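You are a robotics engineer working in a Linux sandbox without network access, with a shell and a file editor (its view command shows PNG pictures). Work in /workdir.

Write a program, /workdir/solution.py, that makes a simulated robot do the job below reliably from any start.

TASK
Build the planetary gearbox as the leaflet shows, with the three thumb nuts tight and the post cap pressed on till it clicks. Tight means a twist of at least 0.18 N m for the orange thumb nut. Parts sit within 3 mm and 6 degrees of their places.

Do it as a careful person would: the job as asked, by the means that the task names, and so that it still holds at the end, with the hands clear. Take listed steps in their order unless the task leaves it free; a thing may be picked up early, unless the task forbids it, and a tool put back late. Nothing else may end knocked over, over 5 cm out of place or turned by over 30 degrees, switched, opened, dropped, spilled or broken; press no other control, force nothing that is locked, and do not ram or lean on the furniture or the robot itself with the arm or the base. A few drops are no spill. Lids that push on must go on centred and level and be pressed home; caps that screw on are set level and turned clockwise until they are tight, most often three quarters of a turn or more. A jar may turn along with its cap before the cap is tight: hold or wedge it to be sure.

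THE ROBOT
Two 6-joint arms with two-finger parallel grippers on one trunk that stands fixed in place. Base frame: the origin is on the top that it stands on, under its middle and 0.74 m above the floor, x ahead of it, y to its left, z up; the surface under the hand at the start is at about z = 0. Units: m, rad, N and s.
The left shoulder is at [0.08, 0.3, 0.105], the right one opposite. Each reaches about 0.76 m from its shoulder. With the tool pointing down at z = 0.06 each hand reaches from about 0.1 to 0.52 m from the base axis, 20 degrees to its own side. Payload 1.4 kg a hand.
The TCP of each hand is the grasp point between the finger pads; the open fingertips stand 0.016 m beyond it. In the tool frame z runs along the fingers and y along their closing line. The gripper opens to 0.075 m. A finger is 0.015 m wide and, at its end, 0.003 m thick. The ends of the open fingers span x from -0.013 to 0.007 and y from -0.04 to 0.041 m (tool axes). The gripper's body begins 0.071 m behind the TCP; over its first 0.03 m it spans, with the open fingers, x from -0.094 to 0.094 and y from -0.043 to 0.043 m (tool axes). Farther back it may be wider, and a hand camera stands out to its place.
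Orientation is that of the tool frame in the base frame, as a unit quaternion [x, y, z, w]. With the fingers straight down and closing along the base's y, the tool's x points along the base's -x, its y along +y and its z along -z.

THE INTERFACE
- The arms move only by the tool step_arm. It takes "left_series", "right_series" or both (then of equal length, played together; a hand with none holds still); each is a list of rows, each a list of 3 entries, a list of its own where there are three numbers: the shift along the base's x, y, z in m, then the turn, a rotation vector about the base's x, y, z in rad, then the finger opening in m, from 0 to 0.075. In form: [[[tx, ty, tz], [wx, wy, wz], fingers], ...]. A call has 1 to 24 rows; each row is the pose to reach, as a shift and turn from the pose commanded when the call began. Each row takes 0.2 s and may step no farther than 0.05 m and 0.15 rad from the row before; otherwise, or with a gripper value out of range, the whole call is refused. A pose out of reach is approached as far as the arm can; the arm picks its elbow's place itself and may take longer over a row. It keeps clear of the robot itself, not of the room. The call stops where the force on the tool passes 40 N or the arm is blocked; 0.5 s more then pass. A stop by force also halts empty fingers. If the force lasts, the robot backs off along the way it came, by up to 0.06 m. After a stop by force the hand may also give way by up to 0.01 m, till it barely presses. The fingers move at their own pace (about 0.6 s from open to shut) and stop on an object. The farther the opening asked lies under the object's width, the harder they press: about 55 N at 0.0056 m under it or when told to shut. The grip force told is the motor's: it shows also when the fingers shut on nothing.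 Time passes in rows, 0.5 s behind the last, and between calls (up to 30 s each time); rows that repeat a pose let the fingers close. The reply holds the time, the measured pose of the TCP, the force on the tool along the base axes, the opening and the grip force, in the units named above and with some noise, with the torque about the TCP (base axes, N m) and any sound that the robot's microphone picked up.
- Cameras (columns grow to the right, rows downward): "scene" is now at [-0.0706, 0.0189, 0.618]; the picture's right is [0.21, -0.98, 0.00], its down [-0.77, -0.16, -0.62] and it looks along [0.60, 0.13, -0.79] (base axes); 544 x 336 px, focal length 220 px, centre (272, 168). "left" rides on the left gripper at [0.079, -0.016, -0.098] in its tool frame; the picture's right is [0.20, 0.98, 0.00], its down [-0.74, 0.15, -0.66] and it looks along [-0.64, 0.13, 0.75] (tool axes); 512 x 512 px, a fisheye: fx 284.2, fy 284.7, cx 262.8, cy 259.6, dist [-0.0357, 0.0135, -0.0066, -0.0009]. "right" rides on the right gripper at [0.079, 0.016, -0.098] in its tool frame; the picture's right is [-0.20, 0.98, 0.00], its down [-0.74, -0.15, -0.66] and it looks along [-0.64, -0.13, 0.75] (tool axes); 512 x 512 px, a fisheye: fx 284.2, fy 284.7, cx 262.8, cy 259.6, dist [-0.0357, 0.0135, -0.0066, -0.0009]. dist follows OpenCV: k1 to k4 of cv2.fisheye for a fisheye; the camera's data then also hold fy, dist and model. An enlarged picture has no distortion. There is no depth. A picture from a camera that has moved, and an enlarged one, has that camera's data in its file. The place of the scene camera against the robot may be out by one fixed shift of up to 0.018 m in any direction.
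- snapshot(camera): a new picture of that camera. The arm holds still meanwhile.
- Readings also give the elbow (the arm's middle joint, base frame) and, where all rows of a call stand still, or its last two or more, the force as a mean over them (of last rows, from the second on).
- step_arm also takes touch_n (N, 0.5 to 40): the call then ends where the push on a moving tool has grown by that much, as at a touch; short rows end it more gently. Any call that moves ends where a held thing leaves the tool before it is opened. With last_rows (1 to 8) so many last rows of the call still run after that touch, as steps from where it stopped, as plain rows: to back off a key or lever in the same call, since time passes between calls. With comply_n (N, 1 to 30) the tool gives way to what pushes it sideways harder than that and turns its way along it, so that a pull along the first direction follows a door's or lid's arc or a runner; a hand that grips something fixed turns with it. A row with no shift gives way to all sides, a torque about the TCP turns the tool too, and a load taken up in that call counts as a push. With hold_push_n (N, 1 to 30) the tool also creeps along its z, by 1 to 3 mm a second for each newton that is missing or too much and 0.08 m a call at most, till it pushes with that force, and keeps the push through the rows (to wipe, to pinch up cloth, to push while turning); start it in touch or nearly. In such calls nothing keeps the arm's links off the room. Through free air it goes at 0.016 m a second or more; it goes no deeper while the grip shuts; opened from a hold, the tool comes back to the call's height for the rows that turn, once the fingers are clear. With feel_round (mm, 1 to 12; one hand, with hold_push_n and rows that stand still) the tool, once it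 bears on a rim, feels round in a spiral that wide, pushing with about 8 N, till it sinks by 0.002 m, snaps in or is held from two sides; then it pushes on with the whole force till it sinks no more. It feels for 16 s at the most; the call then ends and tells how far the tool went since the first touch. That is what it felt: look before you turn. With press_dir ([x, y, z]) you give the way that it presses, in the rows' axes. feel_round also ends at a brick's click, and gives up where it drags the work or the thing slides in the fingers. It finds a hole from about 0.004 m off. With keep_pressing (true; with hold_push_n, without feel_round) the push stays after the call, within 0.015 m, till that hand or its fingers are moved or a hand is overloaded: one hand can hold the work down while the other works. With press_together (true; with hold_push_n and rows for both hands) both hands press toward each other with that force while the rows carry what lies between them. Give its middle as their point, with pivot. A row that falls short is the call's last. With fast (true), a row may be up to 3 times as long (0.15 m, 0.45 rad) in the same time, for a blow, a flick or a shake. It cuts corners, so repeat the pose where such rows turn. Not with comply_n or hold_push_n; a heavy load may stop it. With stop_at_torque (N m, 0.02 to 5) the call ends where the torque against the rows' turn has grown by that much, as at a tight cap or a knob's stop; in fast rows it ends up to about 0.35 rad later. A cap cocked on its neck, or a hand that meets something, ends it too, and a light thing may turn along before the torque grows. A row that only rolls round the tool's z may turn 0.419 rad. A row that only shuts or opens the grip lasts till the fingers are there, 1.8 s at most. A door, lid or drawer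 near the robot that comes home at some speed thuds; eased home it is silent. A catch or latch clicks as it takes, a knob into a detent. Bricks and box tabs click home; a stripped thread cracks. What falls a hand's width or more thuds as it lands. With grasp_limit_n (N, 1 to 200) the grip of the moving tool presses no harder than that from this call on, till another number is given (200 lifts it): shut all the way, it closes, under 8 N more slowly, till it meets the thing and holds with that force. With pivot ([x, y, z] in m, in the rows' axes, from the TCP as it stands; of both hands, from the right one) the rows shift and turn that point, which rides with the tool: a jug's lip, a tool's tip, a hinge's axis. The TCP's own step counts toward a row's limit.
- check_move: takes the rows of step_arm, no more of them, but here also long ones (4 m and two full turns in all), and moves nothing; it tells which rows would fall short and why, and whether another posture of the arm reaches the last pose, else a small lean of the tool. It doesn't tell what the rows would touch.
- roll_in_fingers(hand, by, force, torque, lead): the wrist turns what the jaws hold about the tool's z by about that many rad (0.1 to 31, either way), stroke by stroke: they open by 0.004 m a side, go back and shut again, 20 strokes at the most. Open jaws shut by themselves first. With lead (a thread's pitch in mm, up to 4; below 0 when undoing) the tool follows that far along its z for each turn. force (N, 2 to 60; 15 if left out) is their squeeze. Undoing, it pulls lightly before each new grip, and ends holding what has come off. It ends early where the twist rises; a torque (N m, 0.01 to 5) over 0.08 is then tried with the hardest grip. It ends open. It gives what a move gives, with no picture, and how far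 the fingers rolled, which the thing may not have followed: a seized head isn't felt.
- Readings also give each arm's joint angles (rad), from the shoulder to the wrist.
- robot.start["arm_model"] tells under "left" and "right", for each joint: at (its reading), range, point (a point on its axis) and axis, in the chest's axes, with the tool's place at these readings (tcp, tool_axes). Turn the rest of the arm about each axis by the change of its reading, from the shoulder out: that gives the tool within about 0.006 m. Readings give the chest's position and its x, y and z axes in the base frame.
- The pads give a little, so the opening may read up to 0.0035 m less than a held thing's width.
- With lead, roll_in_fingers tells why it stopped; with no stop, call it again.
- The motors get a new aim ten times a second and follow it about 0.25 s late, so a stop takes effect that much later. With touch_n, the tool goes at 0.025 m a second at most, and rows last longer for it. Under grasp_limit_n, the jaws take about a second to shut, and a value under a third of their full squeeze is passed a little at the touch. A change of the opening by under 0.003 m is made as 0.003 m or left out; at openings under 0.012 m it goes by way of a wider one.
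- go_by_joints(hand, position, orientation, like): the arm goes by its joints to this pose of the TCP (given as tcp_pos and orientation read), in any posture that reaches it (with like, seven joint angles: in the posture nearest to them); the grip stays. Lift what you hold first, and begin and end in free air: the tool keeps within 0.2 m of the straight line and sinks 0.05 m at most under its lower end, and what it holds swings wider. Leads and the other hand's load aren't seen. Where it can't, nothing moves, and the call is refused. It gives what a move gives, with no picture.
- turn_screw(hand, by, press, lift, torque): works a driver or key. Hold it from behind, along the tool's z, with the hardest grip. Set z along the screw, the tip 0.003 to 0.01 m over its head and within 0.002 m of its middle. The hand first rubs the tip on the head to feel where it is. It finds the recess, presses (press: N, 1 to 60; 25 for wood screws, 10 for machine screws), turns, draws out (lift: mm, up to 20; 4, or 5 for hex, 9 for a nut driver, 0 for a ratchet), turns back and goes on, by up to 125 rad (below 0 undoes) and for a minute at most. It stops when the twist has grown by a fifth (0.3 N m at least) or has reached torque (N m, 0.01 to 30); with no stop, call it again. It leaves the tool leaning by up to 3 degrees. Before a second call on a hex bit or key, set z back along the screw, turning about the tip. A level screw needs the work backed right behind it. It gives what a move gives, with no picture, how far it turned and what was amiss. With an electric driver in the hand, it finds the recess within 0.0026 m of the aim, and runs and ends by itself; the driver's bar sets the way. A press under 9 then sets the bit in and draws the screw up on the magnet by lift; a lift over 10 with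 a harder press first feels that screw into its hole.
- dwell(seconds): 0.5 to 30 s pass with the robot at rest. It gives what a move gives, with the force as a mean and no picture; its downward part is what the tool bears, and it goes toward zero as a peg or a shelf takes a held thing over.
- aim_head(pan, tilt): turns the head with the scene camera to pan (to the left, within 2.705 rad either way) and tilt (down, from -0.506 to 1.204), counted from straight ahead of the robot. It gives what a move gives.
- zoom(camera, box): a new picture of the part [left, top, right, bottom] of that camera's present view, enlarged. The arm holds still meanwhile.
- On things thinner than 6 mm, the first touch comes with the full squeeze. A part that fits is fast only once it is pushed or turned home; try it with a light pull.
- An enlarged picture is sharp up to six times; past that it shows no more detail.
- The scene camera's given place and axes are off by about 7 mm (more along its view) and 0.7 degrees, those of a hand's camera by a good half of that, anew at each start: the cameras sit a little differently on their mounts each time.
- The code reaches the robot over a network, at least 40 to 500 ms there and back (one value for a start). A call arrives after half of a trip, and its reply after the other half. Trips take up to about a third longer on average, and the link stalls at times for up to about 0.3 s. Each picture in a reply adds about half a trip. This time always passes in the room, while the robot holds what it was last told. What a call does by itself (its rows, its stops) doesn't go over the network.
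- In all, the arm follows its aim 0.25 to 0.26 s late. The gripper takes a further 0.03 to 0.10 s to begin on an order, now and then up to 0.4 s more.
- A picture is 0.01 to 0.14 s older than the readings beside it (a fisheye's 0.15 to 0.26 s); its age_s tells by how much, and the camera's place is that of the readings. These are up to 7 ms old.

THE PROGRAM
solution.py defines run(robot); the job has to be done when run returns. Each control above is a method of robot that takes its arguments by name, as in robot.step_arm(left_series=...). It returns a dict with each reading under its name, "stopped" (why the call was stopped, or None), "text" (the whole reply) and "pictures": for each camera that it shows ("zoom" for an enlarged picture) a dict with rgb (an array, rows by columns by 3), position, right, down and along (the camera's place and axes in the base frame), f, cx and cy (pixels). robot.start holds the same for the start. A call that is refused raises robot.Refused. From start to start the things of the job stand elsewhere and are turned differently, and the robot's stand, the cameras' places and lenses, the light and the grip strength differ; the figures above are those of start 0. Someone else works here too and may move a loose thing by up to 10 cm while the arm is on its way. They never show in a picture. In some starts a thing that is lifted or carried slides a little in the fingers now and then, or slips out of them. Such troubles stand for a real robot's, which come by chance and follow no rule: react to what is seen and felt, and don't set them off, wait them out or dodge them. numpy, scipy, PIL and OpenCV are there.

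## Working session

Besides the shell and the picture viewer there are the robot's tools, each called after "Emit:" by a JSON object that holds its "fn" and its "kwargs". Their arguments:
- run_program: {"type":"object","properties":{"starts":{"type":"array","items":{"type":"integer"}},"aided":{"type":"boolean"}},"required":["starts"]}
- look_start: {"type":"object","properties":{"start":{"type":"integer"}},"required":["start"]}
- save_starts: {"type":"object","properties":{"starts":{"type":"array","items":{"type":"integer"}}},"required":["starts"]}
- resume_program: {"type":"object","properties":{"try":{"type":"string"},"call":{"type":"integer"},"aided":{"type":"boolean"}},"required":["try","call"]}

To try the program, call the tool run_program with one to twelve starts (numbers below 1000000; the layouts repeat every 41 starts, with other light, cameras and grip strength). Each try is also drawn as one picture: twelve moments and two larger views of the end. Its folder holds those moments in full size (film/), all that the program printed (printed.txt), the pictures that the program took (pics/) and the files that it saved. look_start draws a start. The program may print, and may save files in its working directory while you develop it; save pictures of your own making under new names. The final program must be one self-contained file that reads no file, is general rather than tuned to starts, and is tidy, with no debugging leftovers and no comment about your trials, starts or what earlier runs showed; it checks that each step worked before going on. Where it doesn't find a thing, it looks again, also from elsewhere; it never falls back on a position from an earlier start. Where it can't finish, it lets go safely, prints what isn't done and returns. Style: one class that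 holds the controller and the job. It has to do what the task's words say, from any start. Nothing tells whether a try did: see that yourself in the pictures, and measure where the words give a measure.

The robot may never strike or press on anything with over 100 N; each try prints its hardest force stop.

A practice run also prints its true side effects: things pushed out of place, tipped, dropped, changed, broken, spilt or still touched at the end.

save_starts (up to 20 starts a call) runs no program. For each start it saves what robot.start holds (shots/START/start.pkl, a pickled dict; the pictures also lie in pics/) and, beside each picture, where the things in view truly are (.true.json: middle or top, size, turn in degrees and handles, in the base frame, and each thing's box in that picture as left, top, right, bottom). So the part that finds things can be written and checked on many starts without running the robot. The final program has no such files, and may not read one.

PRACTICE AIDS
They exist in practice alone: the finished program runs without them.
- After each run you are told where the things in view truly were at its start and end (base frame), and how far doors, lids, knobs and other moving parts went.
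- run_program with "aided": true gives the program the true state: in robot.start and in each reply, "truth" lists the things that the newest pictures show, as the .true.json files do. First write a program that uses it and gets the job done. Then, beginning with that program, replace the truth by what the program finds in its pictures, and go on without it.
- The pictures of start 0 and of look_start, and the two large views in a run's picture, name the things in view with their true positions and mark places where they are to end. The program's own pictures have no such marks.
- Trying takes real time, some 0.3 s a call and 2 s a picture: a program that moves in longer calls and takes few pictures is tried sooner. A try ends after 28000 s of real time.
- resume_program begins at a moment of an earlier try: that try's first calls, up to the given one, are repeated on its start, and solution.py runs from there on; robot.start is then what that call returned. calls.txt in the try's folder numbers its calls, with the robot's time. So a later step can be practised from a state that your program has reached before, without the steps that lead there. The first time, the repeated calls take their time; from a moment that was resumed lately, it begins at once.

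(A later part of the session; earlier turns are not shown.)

```bash
cd /workdir; ls; ls src dev runs; cat src/a_math.py src/b_shape.py
```

```text
data
dev
pics
runs
shots
solution.py
src
start0
dev:
__pycache__
an1.py
fitkin.py
fitshape.py
grid.py
kin.py
lib.py
mkviews.py
mont.py
shapes.py
views.py

runs:
001_start0
003_start0
004_start0
005_start1
006_start0
007_start0
007_start5
007_start7

src:
a_math.py
b_shape.py
d_fit.py
e_arm.py
import time
from types import SimpleNamespace

import cv2
import numpy as np
from scipy.optimize import least_squares
from scipy.spatial.transform import Rotation

MM = 0.001
UP = np.array([0.0, 0.0, 1.0])


# ---------------------------------------------------------------- poses and cameras

def turn(vector):
    """Rotation matrix of a rotation vector."""
    return cv2.Rodrigues(np.asarray(vector, float).reshape(3, 1))[0]


def turn_vector(matrix):
    return Rotation.from_matrix(matrix[:3, :3]).as_rotvec()


def pose(position=(0, 0, 0), rotation=None):
    result = np.eye(4)
    result[:3, 3] = position
    if rotation is not None:
        result[:3, :3] = rotation
    return result


def upright(x, y, z=0.0, yaw=0.0):
    return pose((x, y, z), turn((0, 0, yaw)))


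def inverse(frame):
    return pose(-frame[:3, :3].T @ frame[:3, 3], frame[:3, :3].T)


def apply(frame, points):
    return np.asarray(points) @ frame[:3, :3].T + frame[:3, 3]


def nudged(frame, step):
    """The frame shifted by step[:3] and turned about its own origin by step[3:], in outer axes."""
    return pose(frame[:3, 3] + step[:3], turn(step[3:]) @ frame[:3, :3])


def difference(goal, frame):
    """The step that nudges frame onto goal."""
    return np.r_[goal[:3, 3] - frame[:3, 3], turn_vector(goal[:3, :3] @ frame[:3, :3].T)]


def yaw_of(frame):
    return np.arctan2(frame[1, 0] - frame[0, 1], frame[0, 0] + frame[1, 1])


def tilt_of(frame):
    return np.arccos(np.clip(frame[2, 2], -1, 1))


def wrapped(angle, period=2 * np.pi):
    return (angle + period / 2) % period - period / 2


def unit(vectors):
    return vectors / (np.linalg.norm(vectors, axis=-1, keepdims=True) + 1e-12)


def camera_pose(picture):
    axes = np.array([picture['right'], picture['down'], picture['along']]).T
    return pose(picture['position'], Rotation.from_matrix(axes).as_matrix())


def project(picture, points):
    """Array coordinates (column, row) of points that are given in the camera's frame."""
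    flat, depth = points[..., :2], points[..., 2:]
    centre = np.array([picture['cx'], picture['cy']]) - 0.5
    if picture.get('model') != 'fisheye':
        return picture['f'] * flat / np.maximum(depth, 1e-3) + centre
    radius = np.linalg.norm(flat, axis=-1, keepdims=True) + 1e-12
    angle = np.arctan2(radius, depth)
    bent = angle * np.polyval([*picture['dist'][::-1], 1], angle ** 2)
    return flat / radius * bent * [picture['f'], picture['fy']] + centre


def rays(picture, pixels):
    """Unit rays in the camera's frame through array coordinates."""
    flat = np.asarray(pixels, float) + 0.5 - [picture['cx'], picture['cy']]
    flat = flat / [picture['f'], picture.get('fy', picture['f'])]
    if picture.get('model') != 'fisheye':
        return unit(np.concatenate([flat, np.ones_like(flat[..., :1])], -1))
    bent = angle = np.linalg.norm(flat, axis=-1, keepdims=True) + 1e-12
    for _ in range(6):
        angle = bent / np.polyval([*picture['dist'][::-1], 1], angle ** 2)
    return np.concatenate([flat / bent * np.sin(angle), np.cos(angle)], -1)


def sample(image, pixels):
    """Bilinear samples of an image at an array of (column, row) pairs."""
    grid = pixels.astype(np.float32).reshape(-1, 2)
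    count = len(grid)
    grid = np.concatenate([grid, np.zeros((-count % 256 or 256, 2), np.float32)]).reshape(-1, 256, 2)
    values = cv2.remap(image, grid, None, cv2.INTER_LINEAR, borderMode=cv2.BORDER_REPLICATE)
    return values.reshape(-1, *image.shape[2:])[:count].reshape(*pixels.shape[:-1], *image.shape[2:])


# ---------------------------------------------------------------- solids
# A loft is a stack of closed outlines (levels by corners by x, y, z), from the bottom up, in mm.

def polar(radius, angle):
    return np.stack(np.broadcast_arrays(radius * np.cos(angle), radius * np.sin(angle)), -1)


def stacked(levels):
    return np.array([np.c_[outline, np.full(len(outline), z)] for outline, z in levels])


def turned(profile, at=(0, 0), sides=48):
    """A round loft from (radius, height) pairs."""
    angles = np.arange(sides) * 2 * np.pi / sides
    return stacked([(polar(radius, angles) + at, z) for radius, z in profile])


def toothed(count, flank, phase=0.0):
    """Outline of a wheel whose teeth have the flank [(radius, half width), ...], from the inside out."""
    radii, halves = np.array(flank, float).T
    angles = np.arcsin(halves / radii)
    one = np.r_[-angles, angles[::-1]] + phase
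    return np.concatenate([polar(np.r_[radii, radii[::-1]], one + k * 2 * np.pi / count) for k in range(count)])


def spoked(count, hub, half, end, length, phase=0.0):
    """Outline of a hub with flat spokes that end in discs."""
    root, neck = np.arcsin(half / hub), np.pi - np.arcsin(min(half / end, 1))
    if end <= half:
        neck = np.pi / 2
    spoke = np.concatenate([polar(end, np.linspace(-neck, neck, 21)) + (length, 0),
                            polar(hub, np.linspace(root, 2 * np.pi / count - root, 3 + 36 // count))])
    return np.concatenate([spoke @ turn((0, 0, phase + k * 2 * np.pi / count))[:2, :2].T for k in range(count)])


def boxed(left, right, near, far, corner=0.0):
    """Outline of a rectangle, with rounded corners if a radius is given."""
    middles = [(right - corner, far - corner), (left + corner, far - corner),
               (left + corner, near + corner), (right - corner, near + corner)]
    steps = np.linspace(0, 1, 7 if corner else 1)
    return np.concatenate([polar(corner, (k + steps) * np.pi / 2) + middle for k, middle in enumerate(middles)])


def loft_edges(loft, sign):
    """Ends and the two face normals of all edges of a loft; sign is -1 for a hole."""
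    onward = np.roll(loft, -1, axis=1)
    sides = sign * unit(np.cross(onward[1:] - loft[:-1], loft[1:] - onward[:-1]))
    cap = np.broadcast_to(UP, (1, *loft.shape[1:]))
    faces = np.concatenate([-cap, sides, cap])
    level = (loft, onward, faces[:-1], faces[1:])
    rising = (loft[:-1], loft[1:], sides, np.roll(sides, 1, axis=1))
    return [np.concatenate([a.reshape(-1, 3), b.reshape(-1, 3)]) for a, b in zip(level, rising)]


def make_model(solids, holes=(), spacing=0.7, cell=0.4):
    """Edge samples (for fitting), voxels (for sight lines) and surface points (for clearance), in m."""
    lofts = [(loft, 1) for loft in solids] + [(loft, -1) for loft in holes]
    start, end, first, second = map(np.concatenate, zip(*[loft_edges(*item) for item in lofts]))
    length = np.linalg.norm(end - start, axis=1)
    marks = np.arange(spacing / 2, length.sum(), spacing)
    edge = np.searchsorted(np.cumsum(length), marks)
    share = (1 - (np.cumsum(length)[edge] - marks) / length[edge])[:, None]
    points = start[edge] * (1 - share) + end[edge] * share
    low = points.min(0) - 2 * cell
    size = np.ceil((points.max(0) - low) / cell).astype(int) + 3
    voxels = np.zeros(size[::-1], np.uint8)
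    for loft, sign in lofts:
        heights = loft[:, 0, 2]
        for layer in range(size[2]):
            z = low[2] + layer * cell
            if heights[0] - (sign < 0) * cell <= z <= heights[-1] + (sign < 0) * cell:
                k = np.clip(np.searchsorted(heights, z), 1, len(heights) - 1)
                part = np.clip((z - heights[k - 1]) / (heights[k] - heights[k - 1] + 1e-9), 0, 1)
                outline = loft[k - 1, :, :2] * (1 - part) + loft[k, :, :2] * part
                corners = np.round((outline - low[:2]) / cell * 16).astype(np.int32)
                cv2.fillPoly(voxels[layer], [corners], int(sign > 0), shift=4)
    for layer in voxels:
        layer[:] = cv2.erode(layer, np.ones((3, 3), np.uint8))
    return SimpleNamespace(
        points=points * MM, along=unit(end - start)[edge], first=first[edge], second=second[edge],
        crease=np.sum(first * second, 1)[edge] < 0.88, voxels=voxels > 0, low=low * MM, cell=cell * MM,
        high=(low + (size - 1) * cell) * MM, edge=edge, share=share)


def filled(model, points):
    """Whether points in the model's frame lie in its material."""
    index = np.rint((points - model.low) / model.cell).astype(int)
    index = np.clip(index, 0, np.array(model.voxels.shape[::-1]) - 1)
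    return model.voxels[index[..., 2], index[..., 1], index[..., 0]]


def hidden_by(model, points, eye):
    """Whether the model blocks the lines from points to the eye, all in the model's frame."""
    way = unit(eye - points)
    bounds = (np.stack([model.low, model.high])[:, None] - points) / np.where(np.abs(way) < 1e-9, 1e-9, way)
    enter = np.maximum(bounds.min(0).max(1), 1.2 * MM)
    leave = np.minimum(bounds.max(0).min(1), np.linalg.norm(eye - points, axis=1))
    hidden = np.zeros(len(points), bool)
    stride = 2 * model.cell
    while True:
        todo = np.flatnonzero((enter < leave) & ~hidden)
        if not len(todo):
            return hidden
        steps = enter[todo, None] + stride * np.arange(16)
        hidden[todo] = filled(model, points[todo, None] + way[todo, None] * steps[..., None]).any(1)
        enter[todo] += 16 * stride
```

```bash
cd /workdir; cat src/d_fit.py src/e_arm.py dev/lib.py dev/grid.py
```

```text
# ---------------------------------------------------------------- fitting a model to pictures
# A view is a picture with the pose of its camera; a body is a model with a pose.

def make_view(picture, frame):
    shades = np.sqrt(picture['rgb'].astype(np.float32) + 8)
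    red, green, blue = cv2.split(shades)
    tones = cv2.merge([(red + green + blue) / 3, 1.3 * (red - green), 1.3 * ((red + green) / 2 - blue)])
    return SimpleNamespace(picture=picture, frame=frame, tones=tones, size=np.array(tones.shape[1::-1]), blurs={})


def blurred(view, sigma):
    if sigma not in view.blurs:
        view.blurs[sigma] = cv2.GaussianBlur(view.tones, (0, 0), sigma)
    return view.blurs[sigma]


def pixels_of(view, points):
    return project(view.picture, apply(inverse(view.frame), points))


def in_view(view, points, margin=4):
    local = apply(inverse(view.frame), points)
    pixels = project(view.picture, local)
    return (local[..., 2] > 0.02) & np.all((pixels > margin) & (pixels < view.size - margin), -1)


def unhidden(view, points, bodies):
    free = np.ones(len(points), bool)
    for model, frame in bodies:
        back = inverse(frame)
        free[free] = ~hidden_by(model, apply(back, points[free]), apply(back, view.frame[:3, 3]))
    return free


def visible_edges(view, model, frame, others=(), most=900):
    """Indices of the model's edge samples that show in the view, and which of them lie on its outline."""
    sight = apply(inverse(frame), view.frame[:3, 3]) - model.points
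    first, second = np.sum(model.first * sight, 1) > 0, np.sum(model.second * sight, 1) > 0
    index = np.flatnonzero((first != second) | (model.crease & first))
    index = index[in_view(view, apply(frame, model.points[index]))]
    index = index[np.linspace(0, len(index) - 1, min(len(index), 2 * most)).astype(int)]
    lifted = model.points[index] + 0.3 * MM * unit(model.first[index] + model.second[index])
    index = index[unhidden(view, apply(frame, lifted), [(model, frame), *others])]
    index = index[np.linspace(0, len(index) - 1, min(len(index), most)).astype(int)]
    return index, first[index] != second[index]


def edge_lines(view, model, frame, index):
    """Points, pixels and unit normals in the picture of some edge samples."""
    points = apply(frame, model.points[index])
    pixels = pixels_of(view, points)
    along = unit(pixels_of(view, points + 0.1 * MM * model.along[index] @ frame[:3, :3].T) - pixels)
    return points, pixels, along[:, ::-1] * [1, -1]


def find_edges(view, pixels, normals, reach):
    """For each line, the offset along its normal to the likeliest edge within reach pixels, and its weight."""
    stride = max(1.0, reach / 6)
    image = blurred(view, round(0.8 * stride, 1))
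    offsets = np.arange(-8, 9) * stride * 0.75
    across = pixels[:, None] + normals[:, None] * offsets[:, None]
    aside = normals[:, None, ::-1] * [1, -1] * 1.5 * stride
    profile = sum(sample(image, across + k * aside) for k in (-1, 0, 1)) / 3
    slope = np.linalg.norm(profile[:, 2:] - profile[:, :-2], axis=2)
    before, middle, after = slope[:, :-2], slope[:, 1:-1], slope[:, 2:]
    shift = 0.5 * (after - before) / np.maximum(2 * middle - before - after, 1e-6)
    where = offsets[2:-2] + np.clip(shift, -0.5, 0.5) * stride * 0.75
    strength = ((middle >= before) & (middle > after)) * middle ** 2 / (middle ** 2 + 0.35 ** 2)
    best = np.argmax(strength * np.exp(-2 * (where / reach) ** 2), 1)
    rows = np.arange(len(pixels))
    return where[rows, best], strength[rows, best]


def fit_pose(views, model, frame, doubt, others=(), reaches=(12, 8, 5, 3, 2, 2), prior=None):
    """Refine a pose by the edges in the views. doubt holds the six deviations of the prior pose.

    Returns the pose and the share of the model's edges that the pictures confirm."""
    prior = frame if prior is None else prior
    firmness = 1 / np.maximum(np.asarray(doubt, float), 1e-6) ** 2
    confirmed = 0.0
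    for stage, reach in enumerate(reaches):
        if stage % 2 == 0:
            chosen = [visible_edges(view, model, frame, others) for view in views]
        for _ in range(2):
            matrix, vector = np.diag(firmness), firmness * difference(prior, frame)
            hits = []
            for view, (index, outline) in zip(views, chosen):
                if len(index) < 10:
                    continue
                points, pixels, normals = edge_lines(view, model, frame, index)
                offset, strength = find_edges(view, pixels, normals, reach)
                slopes = np.stack([np.sum((pixels_of(view, points + 1e-5 * axis) - pixels) * normals, 1) / 1e-5
                                   for axis in np.eye(3)], 1)
                jacobian = np.c_[slopes, np.cross(points - frame[:3, 3], slopes)]
                weight = strength * np.where(outline, 1, 0.6) / (1 + (offset / (0.35 * reach)) ** 2) ** 2
                weight = weight * 0.4 / reach ** 2
                matrix = matrix + jacobian.T @ (jacobian * weight[:, None])
                vector = vector + jacobian.T @ (weight * offset)
                hits.append(strength * (np.abs(offset) < 1.5))
            frame = nudged(frame, np.linalg.solve(matrix, vector))
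            confirmed = np.concatenate(hits).mean() if hits else 0.0
    return frame, confirmed


# ---------------------------------------------------------------- arm kinematics
# Joint angles: turn of the foot, shoulder, elbow, wrist pitch, wrist side, roll; alike for both arms.

def arm_geometry(start, side):
    """Link lengths and joint limits from the robot's own model of an arm."""
    model, real = start['arm_model'][side], [0, 1, 3, 4, 5, 6]
    points = np.array(model['point'])[real] + start['chest position']
    axes, at = unit(np.array(model['axis'])[real]), np.array(model['at'])[real]
    tool = np.array(model['tool_axes'])
    tcp = np.array(model['tcp']) + start['chest position']
    signs = np.sign([axes[0, 2], 1, 1, 1, axes[4] @ tool[0], axes[5] @ tool[2]])
    wrist = points[4] + axes[4] * ((points[5] - points[4]) @ axes[4])
    upper, fore = points[2] - points[1], points[3] - points[2]
    bend = np.arccos(unit(upper) @ unit(fore)) - at[2]
    limits = (np.array(model['range'])[real] - [[0], [0], [-bend], [bend], [np.pi / 2], [0]]) * signs[:, None]
    return SimpleNamespace(
        foot=np.r_[points[0, :2], points[1, 2]], shoulder=np.linalg.norm((points[1] - points[0])[:2]),
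        upper=np.linalg.norm(upper), fore=np.linalg.norm(fore), wrist=np.linalg.norm(wrist - points[3]),
        hand=tool @ (tcp - wrist), low=limits.min(1), high=limits.max(1))


def link_frames(arm, angles):
    """Frames at the shoulder, the elbow, the wrist's pitch joint, the wrist's centre and the TCP."""
    frame = pose(arm.foot, turn((0, 0, angles[0]))) @ pose((arm.shoulder, 0, 0), turn((0, angles[1], 0)))
    frames = [frame]
    for shift, rotation in (((0, 0, arm.upper), turn((0, angles[2], 0))), ((0, 0, arm.fore), turn((0, angles[3], 0))),
                            ((0, 0, arm.wrist), turn((angles[4], 0, 0)) @ turn((0, 0, angles[5]))), (arm.hand, None)):
        frames.append(frames[-1] @ pose(shift, rotation))
    return frames


def forward(arm, angles):
    return link_frames(arm, angles)[-1]


def backward(arm, tool):
    """Joint angles for a pose of the TCP, or None where the links are too short."""
    wrist = tool[:3, 3] - tool[:3, :3] @ arm.hand - arm.foot
    heading = np.arctan2(wrist[1], wrist[0])
    local = turn((0, 0, -heading)) @ tool[:3, :3]
    pitch = np.arctan2(local[0, 2], local[2, 2]) % (2 * np.pi)
    out = np.hypot(wrist[0], wrist[1]) - arm.shoulder - arm.wrist * np.sin(pitch)
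    rise = wrist[2] - arm.wrist * np.cos(pitch)
    cosine = (out ** 2 + rise ** 2 - arm.upper ** 2 - arm.fore ** 2) / (2 * arm.upper * arm.fore)
    if abs(cosine) > 1:
        return None
    elbow = np.arccos(cosine)
    shoulder = np.arctan2(out, rise) - np.arctan2(arm.fore * np.sin(elbow), arm.upper + arm.fore * cosine)
    return np.array([heading, shoulder, elbow, pitch - shoulder - elbow,
                     -np.arcsin(local[1, 2]), np.arctan2(local[1, 0], local[1, 1])])


def hand_pose(position, yaw, tilt):
    """The fingers point down, tilted away from the camera's side toward the heading yaw."""
    return pose(position, turn((0, 0, yaw)) @ turn((0, np.pi - tilt, 0)))


def zoom_box(picture, points, least=0.15):
    """The box of a camera's picture whose enlargement just shows these points of the camera's frame."""
    flat = points[:, :2] / np.maximum(points[:, 2:], 0.02)
    centre, half = (flat.min(0) + flat.max(0)) / 2, np.ptp(flat, axis=0) / 2
    size = np.array(picture['rgb'].shape[1::-1])
    half = size / size.max() * max(least, (half * size.max() / size).max())
    wanted = np.r_[centre - half, centre + half]
    box = np.tile(project(picture, np.r_[centre, 1.0]), 2) + [-20, -20, 20, 20]
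    for _ in range(30):
        corners = rays(picture, box[[[0, 1], [2, 1], [0, 3], [2, 3]]] - 0.5)
        corners = corners[:, :2] / np.maximum(corners[:, 2:], 0.1)
        box += (wanted - np.r_[corners.min(0), corners.max(0)]) * picture['f'] * 0.6 / (1 + 1.5 * np.max(wanted ** 2))
        box = np.clip(box, [0, 0, 20, 20], np.r_[size - 20, size])
    return [round(float(edge), 1) for edge in box]

import sys,pickle,os
sys.path.insert(0,'/workdir/dev')
for f in ('a_math','b_shape','d_fit','e_arm'): exec(open(f'/workdir/src/{f}.py').read())
def rpose(r,side): return pose(r[side+'_tcp_pos'],Rotation.from_quat(r[side+'_orientation']).as_matrix())
class Dev:
    def __init__(s,robot):
        s.robot=robot;s.r=robot.start;s.log=[('start',{},robot.start,None)]
        s.arm={k:arm_geometry(s.r,k) for k in ('left','right')}
        s.cmd={k:rpose(s.r,k) for k in s.arm};s.w={k:0.075 for k in s.arm}
    def call(s,fn,tag=None,**kw):
        r=getattr(s.robot,fn)(**kw)
        if 'left_tcp_pos' in r: s.r=r
        s.log.append((fn,dict(kw,tag=tag),r,{k:v.copy() for k,v in s.cmd.items()}));return r
    def rows(s,side,Ts,w=None,tag=None,**kw):
        if w is not None: s.w[side]=w
        rows=[[difference(T,s.cmd[side])[:3].tolist(),difference(T,s.cmd[side])[3:].tolist(),float(s.w[side])] for T in Ts]
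        s.cmd[side]=Ts[-1].copy();r=s.call('step_arm',tag=tag,**{side+'_series':rows},**kw)
        if r['stopped'] or 'reach' in r['text']: print(len(s.log)-1,r['stopped'],[l for l in r['text'].split('\n') if 'reach' in l])
        return r
    def goq(s,side,q,hold=2,**kw):
        a=s.arm[side];q0=backward(a,s.cmd[side]);n=1
        while True:
            Ts=[forward(a,q0+(q-q0)*i/n) for i in range(n+1)];d=np.array([difference(x,y) for x,y in zip(Ts[1:],Ts)])
            if np.linalg.norm(d[:,:3],axis=1).max()<0.045 and np.linalg.norm(d[:,3:],axis=1).max()<0.14: break
            n+=1
        Ts=Ts[1:]+[Ts[-1]]*hold
        for i in range(0,len(Ts),24): r=s.rows(side,Ts[i:i+24],**kw)
        return r
    def go(s,side,T,**kw): return s.goq(side,backward(s.arm[side],T),**kw)
    def save(s): pickle.dump(s.log,open('exp.pkl','wb'))
import numpy as np, cv2
from kin import *
from scipy.optimize import least_squares
def ridges(p):
    im=p['rgb'].astype(np.float32)
    g=cv2.GaussianBlur(im[...,0]+im[...,1],(0,0),1.0)
    sm=cv2.GaussianBlur(im,(0,0),3)
    blue=((sm[...,2]/(sm[...,0]+1)>1.18)&(sm[...,2]/(sm[...,0]+1)<1.9)&(sm[...,1]>70)).astype(np.uint8)
    blue=cv2.erode(blue,np.ones((7,7)))>0
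    gx=cv2.Sobel(g,-1,1,0,ksize=3)/8;gy=cv2.Sobel(g,-1,0,1,ksize=3)/8
    xx=cv2.Sobel(g,-1,2,0,ksize=3)/4;yy=cv2.Sobel(g,-1,0,2,ksize=3)/4;xy=cv2.Sobel(g,-1,1,1,ksize=3)/4
    tr=(xx+yy)/2;df=np.hypot((xx-yy)/2,xy);l1=tr-df;l2=tr+df
    a=0.5*np.arctan2(2*xy,xx-yy)+np.pi/2;nx=np.cos(a);ny=np.sin(a)
    t=-(gx*nx+gy*ny)/np.minimum(l1,-1e-3)
    m=blue&(l1<-2.0)&(np.abs(l2)<-0.3*l1)&(np.abs(t)<0.5)
    y,x=np.nonzero(m)
    uv=np.c_[x+t[m]*nx[m],y+t[m]*ny[m]]+PIX
    return uv,np.c_[-ny[m],nx[m]],-l1[m],np.c_[nx[m],ny[m]]
PIX=0.5
def gridpose(p,T0,pitch=0.01,hr=0.03):
    uv,tg,st,nn=ridges(p)
    if len(uv)<300: return None
    v=unproj(p,uv);v2=unproj(p,uv+tg);n=np.cross(v,v2);n/=np.linalg.norm(n,axis=1)[:,None]
    R=T0[:3,:3]
    ok=(v@R.T)[:,2]<-0.4; uv,v,n,st,nn=uv[ok],v[ok],n[ok],st[ok],nn[ok]
    if len(uv)<300: return None
    for s in (0.2,0.1,0.06,0.04,0.04):
        for it in range(3):
            N=n@R.T;k=(np.abs(N[:,1])<np.abs(N[:,0])).astype(int)   # line runs along axis k
            r=N[np.arange(len(N)),k];E=np.eye(3)[k];J=np.cross(N,E);w=np.exp(-(r/s)**2)*np.minimum(st,8)
            R=rv(-np.linalg.solve(J.T@(J*w[:,None]),J.T@(w*r)))@R
    good=np.abs(r)<0.1; uv,v,k,st,nn=uv[good],v[good],k[good],st[good],nn[good]
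    W=v@R.T;G=W[:,:2]/-W[:,2:3];c=G[np.arange(len(G)),1-k]
    cen=np.median(G,0);near=np.exp(-np.sum((G-cen)**2,1)/0.35**2)
    hs=T0[2,3]+np.arange(-hr,hr,0.0004)
    F=np.array([[np.sum((near*np.exp(2j*np.pi*c*h/pitch))[k==a]) for a in (1,0)] for h in hs])
    i=np.argmax(np.abs(F).sum(1));pos=np.r_[-np.angle(F[i])/2/np.pi*pitch,hs[i]]
    vn=unproj(p,uv+nn)
    for rad in (0.3,0.5,0.8,1.2,3,3):
        def res(x,px=True):
            Rx=rv(x[:3])@R;W=v@Rx.T;G2=(pos+x[3:])[:2]+W[:,:2]/-W[:,2:3]*(pos[2]+x[5]);c=G2[np.arange(len(G2)),1-k]
            return ((c/pitch+0.5)%1-0.5)*pitch/sc if px else c
        W2=vn@R.T;W=v@R.T;sc=np.abs((W2[:,:2]/-W2[:,2:3]-W[:,:2]/-W[:,2:3])[np.arange(len(G)),1-k])*pos[2]+1e-5
        use=(np.linalg.norm(G-cen,axis=1)<rad)&(sc<0.0016)
        if use.sum()<100: continue
        o=least_squares(lambda x:res(x)[use],np.zeros(6),loss='cauchy',f_scale=0.3,x_scale=[1,1,1,.2,.2,.2])
        R=rv(o.x[:3])@R;pos=pos+o.x[3:]
    e=res(np.zeros(6));c=res(np.zeros(6),False);idx=np.round(c/pitch).astype(int)
    sh=[]
    for a in (1,0):
        sc5=[np.mean(st[(k==a)&(idx%5==j)&use]) if ((k==a)&(idx%5==j)&use).any() else 0 for j in range(5)]
        sh.append(int(np.argmax(sc5)))
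    pos[:2]-=np.array(sh)*pitch
    return T_(R,pos),np.mean(np.abs(e[use])<0.5),use.sum()
```

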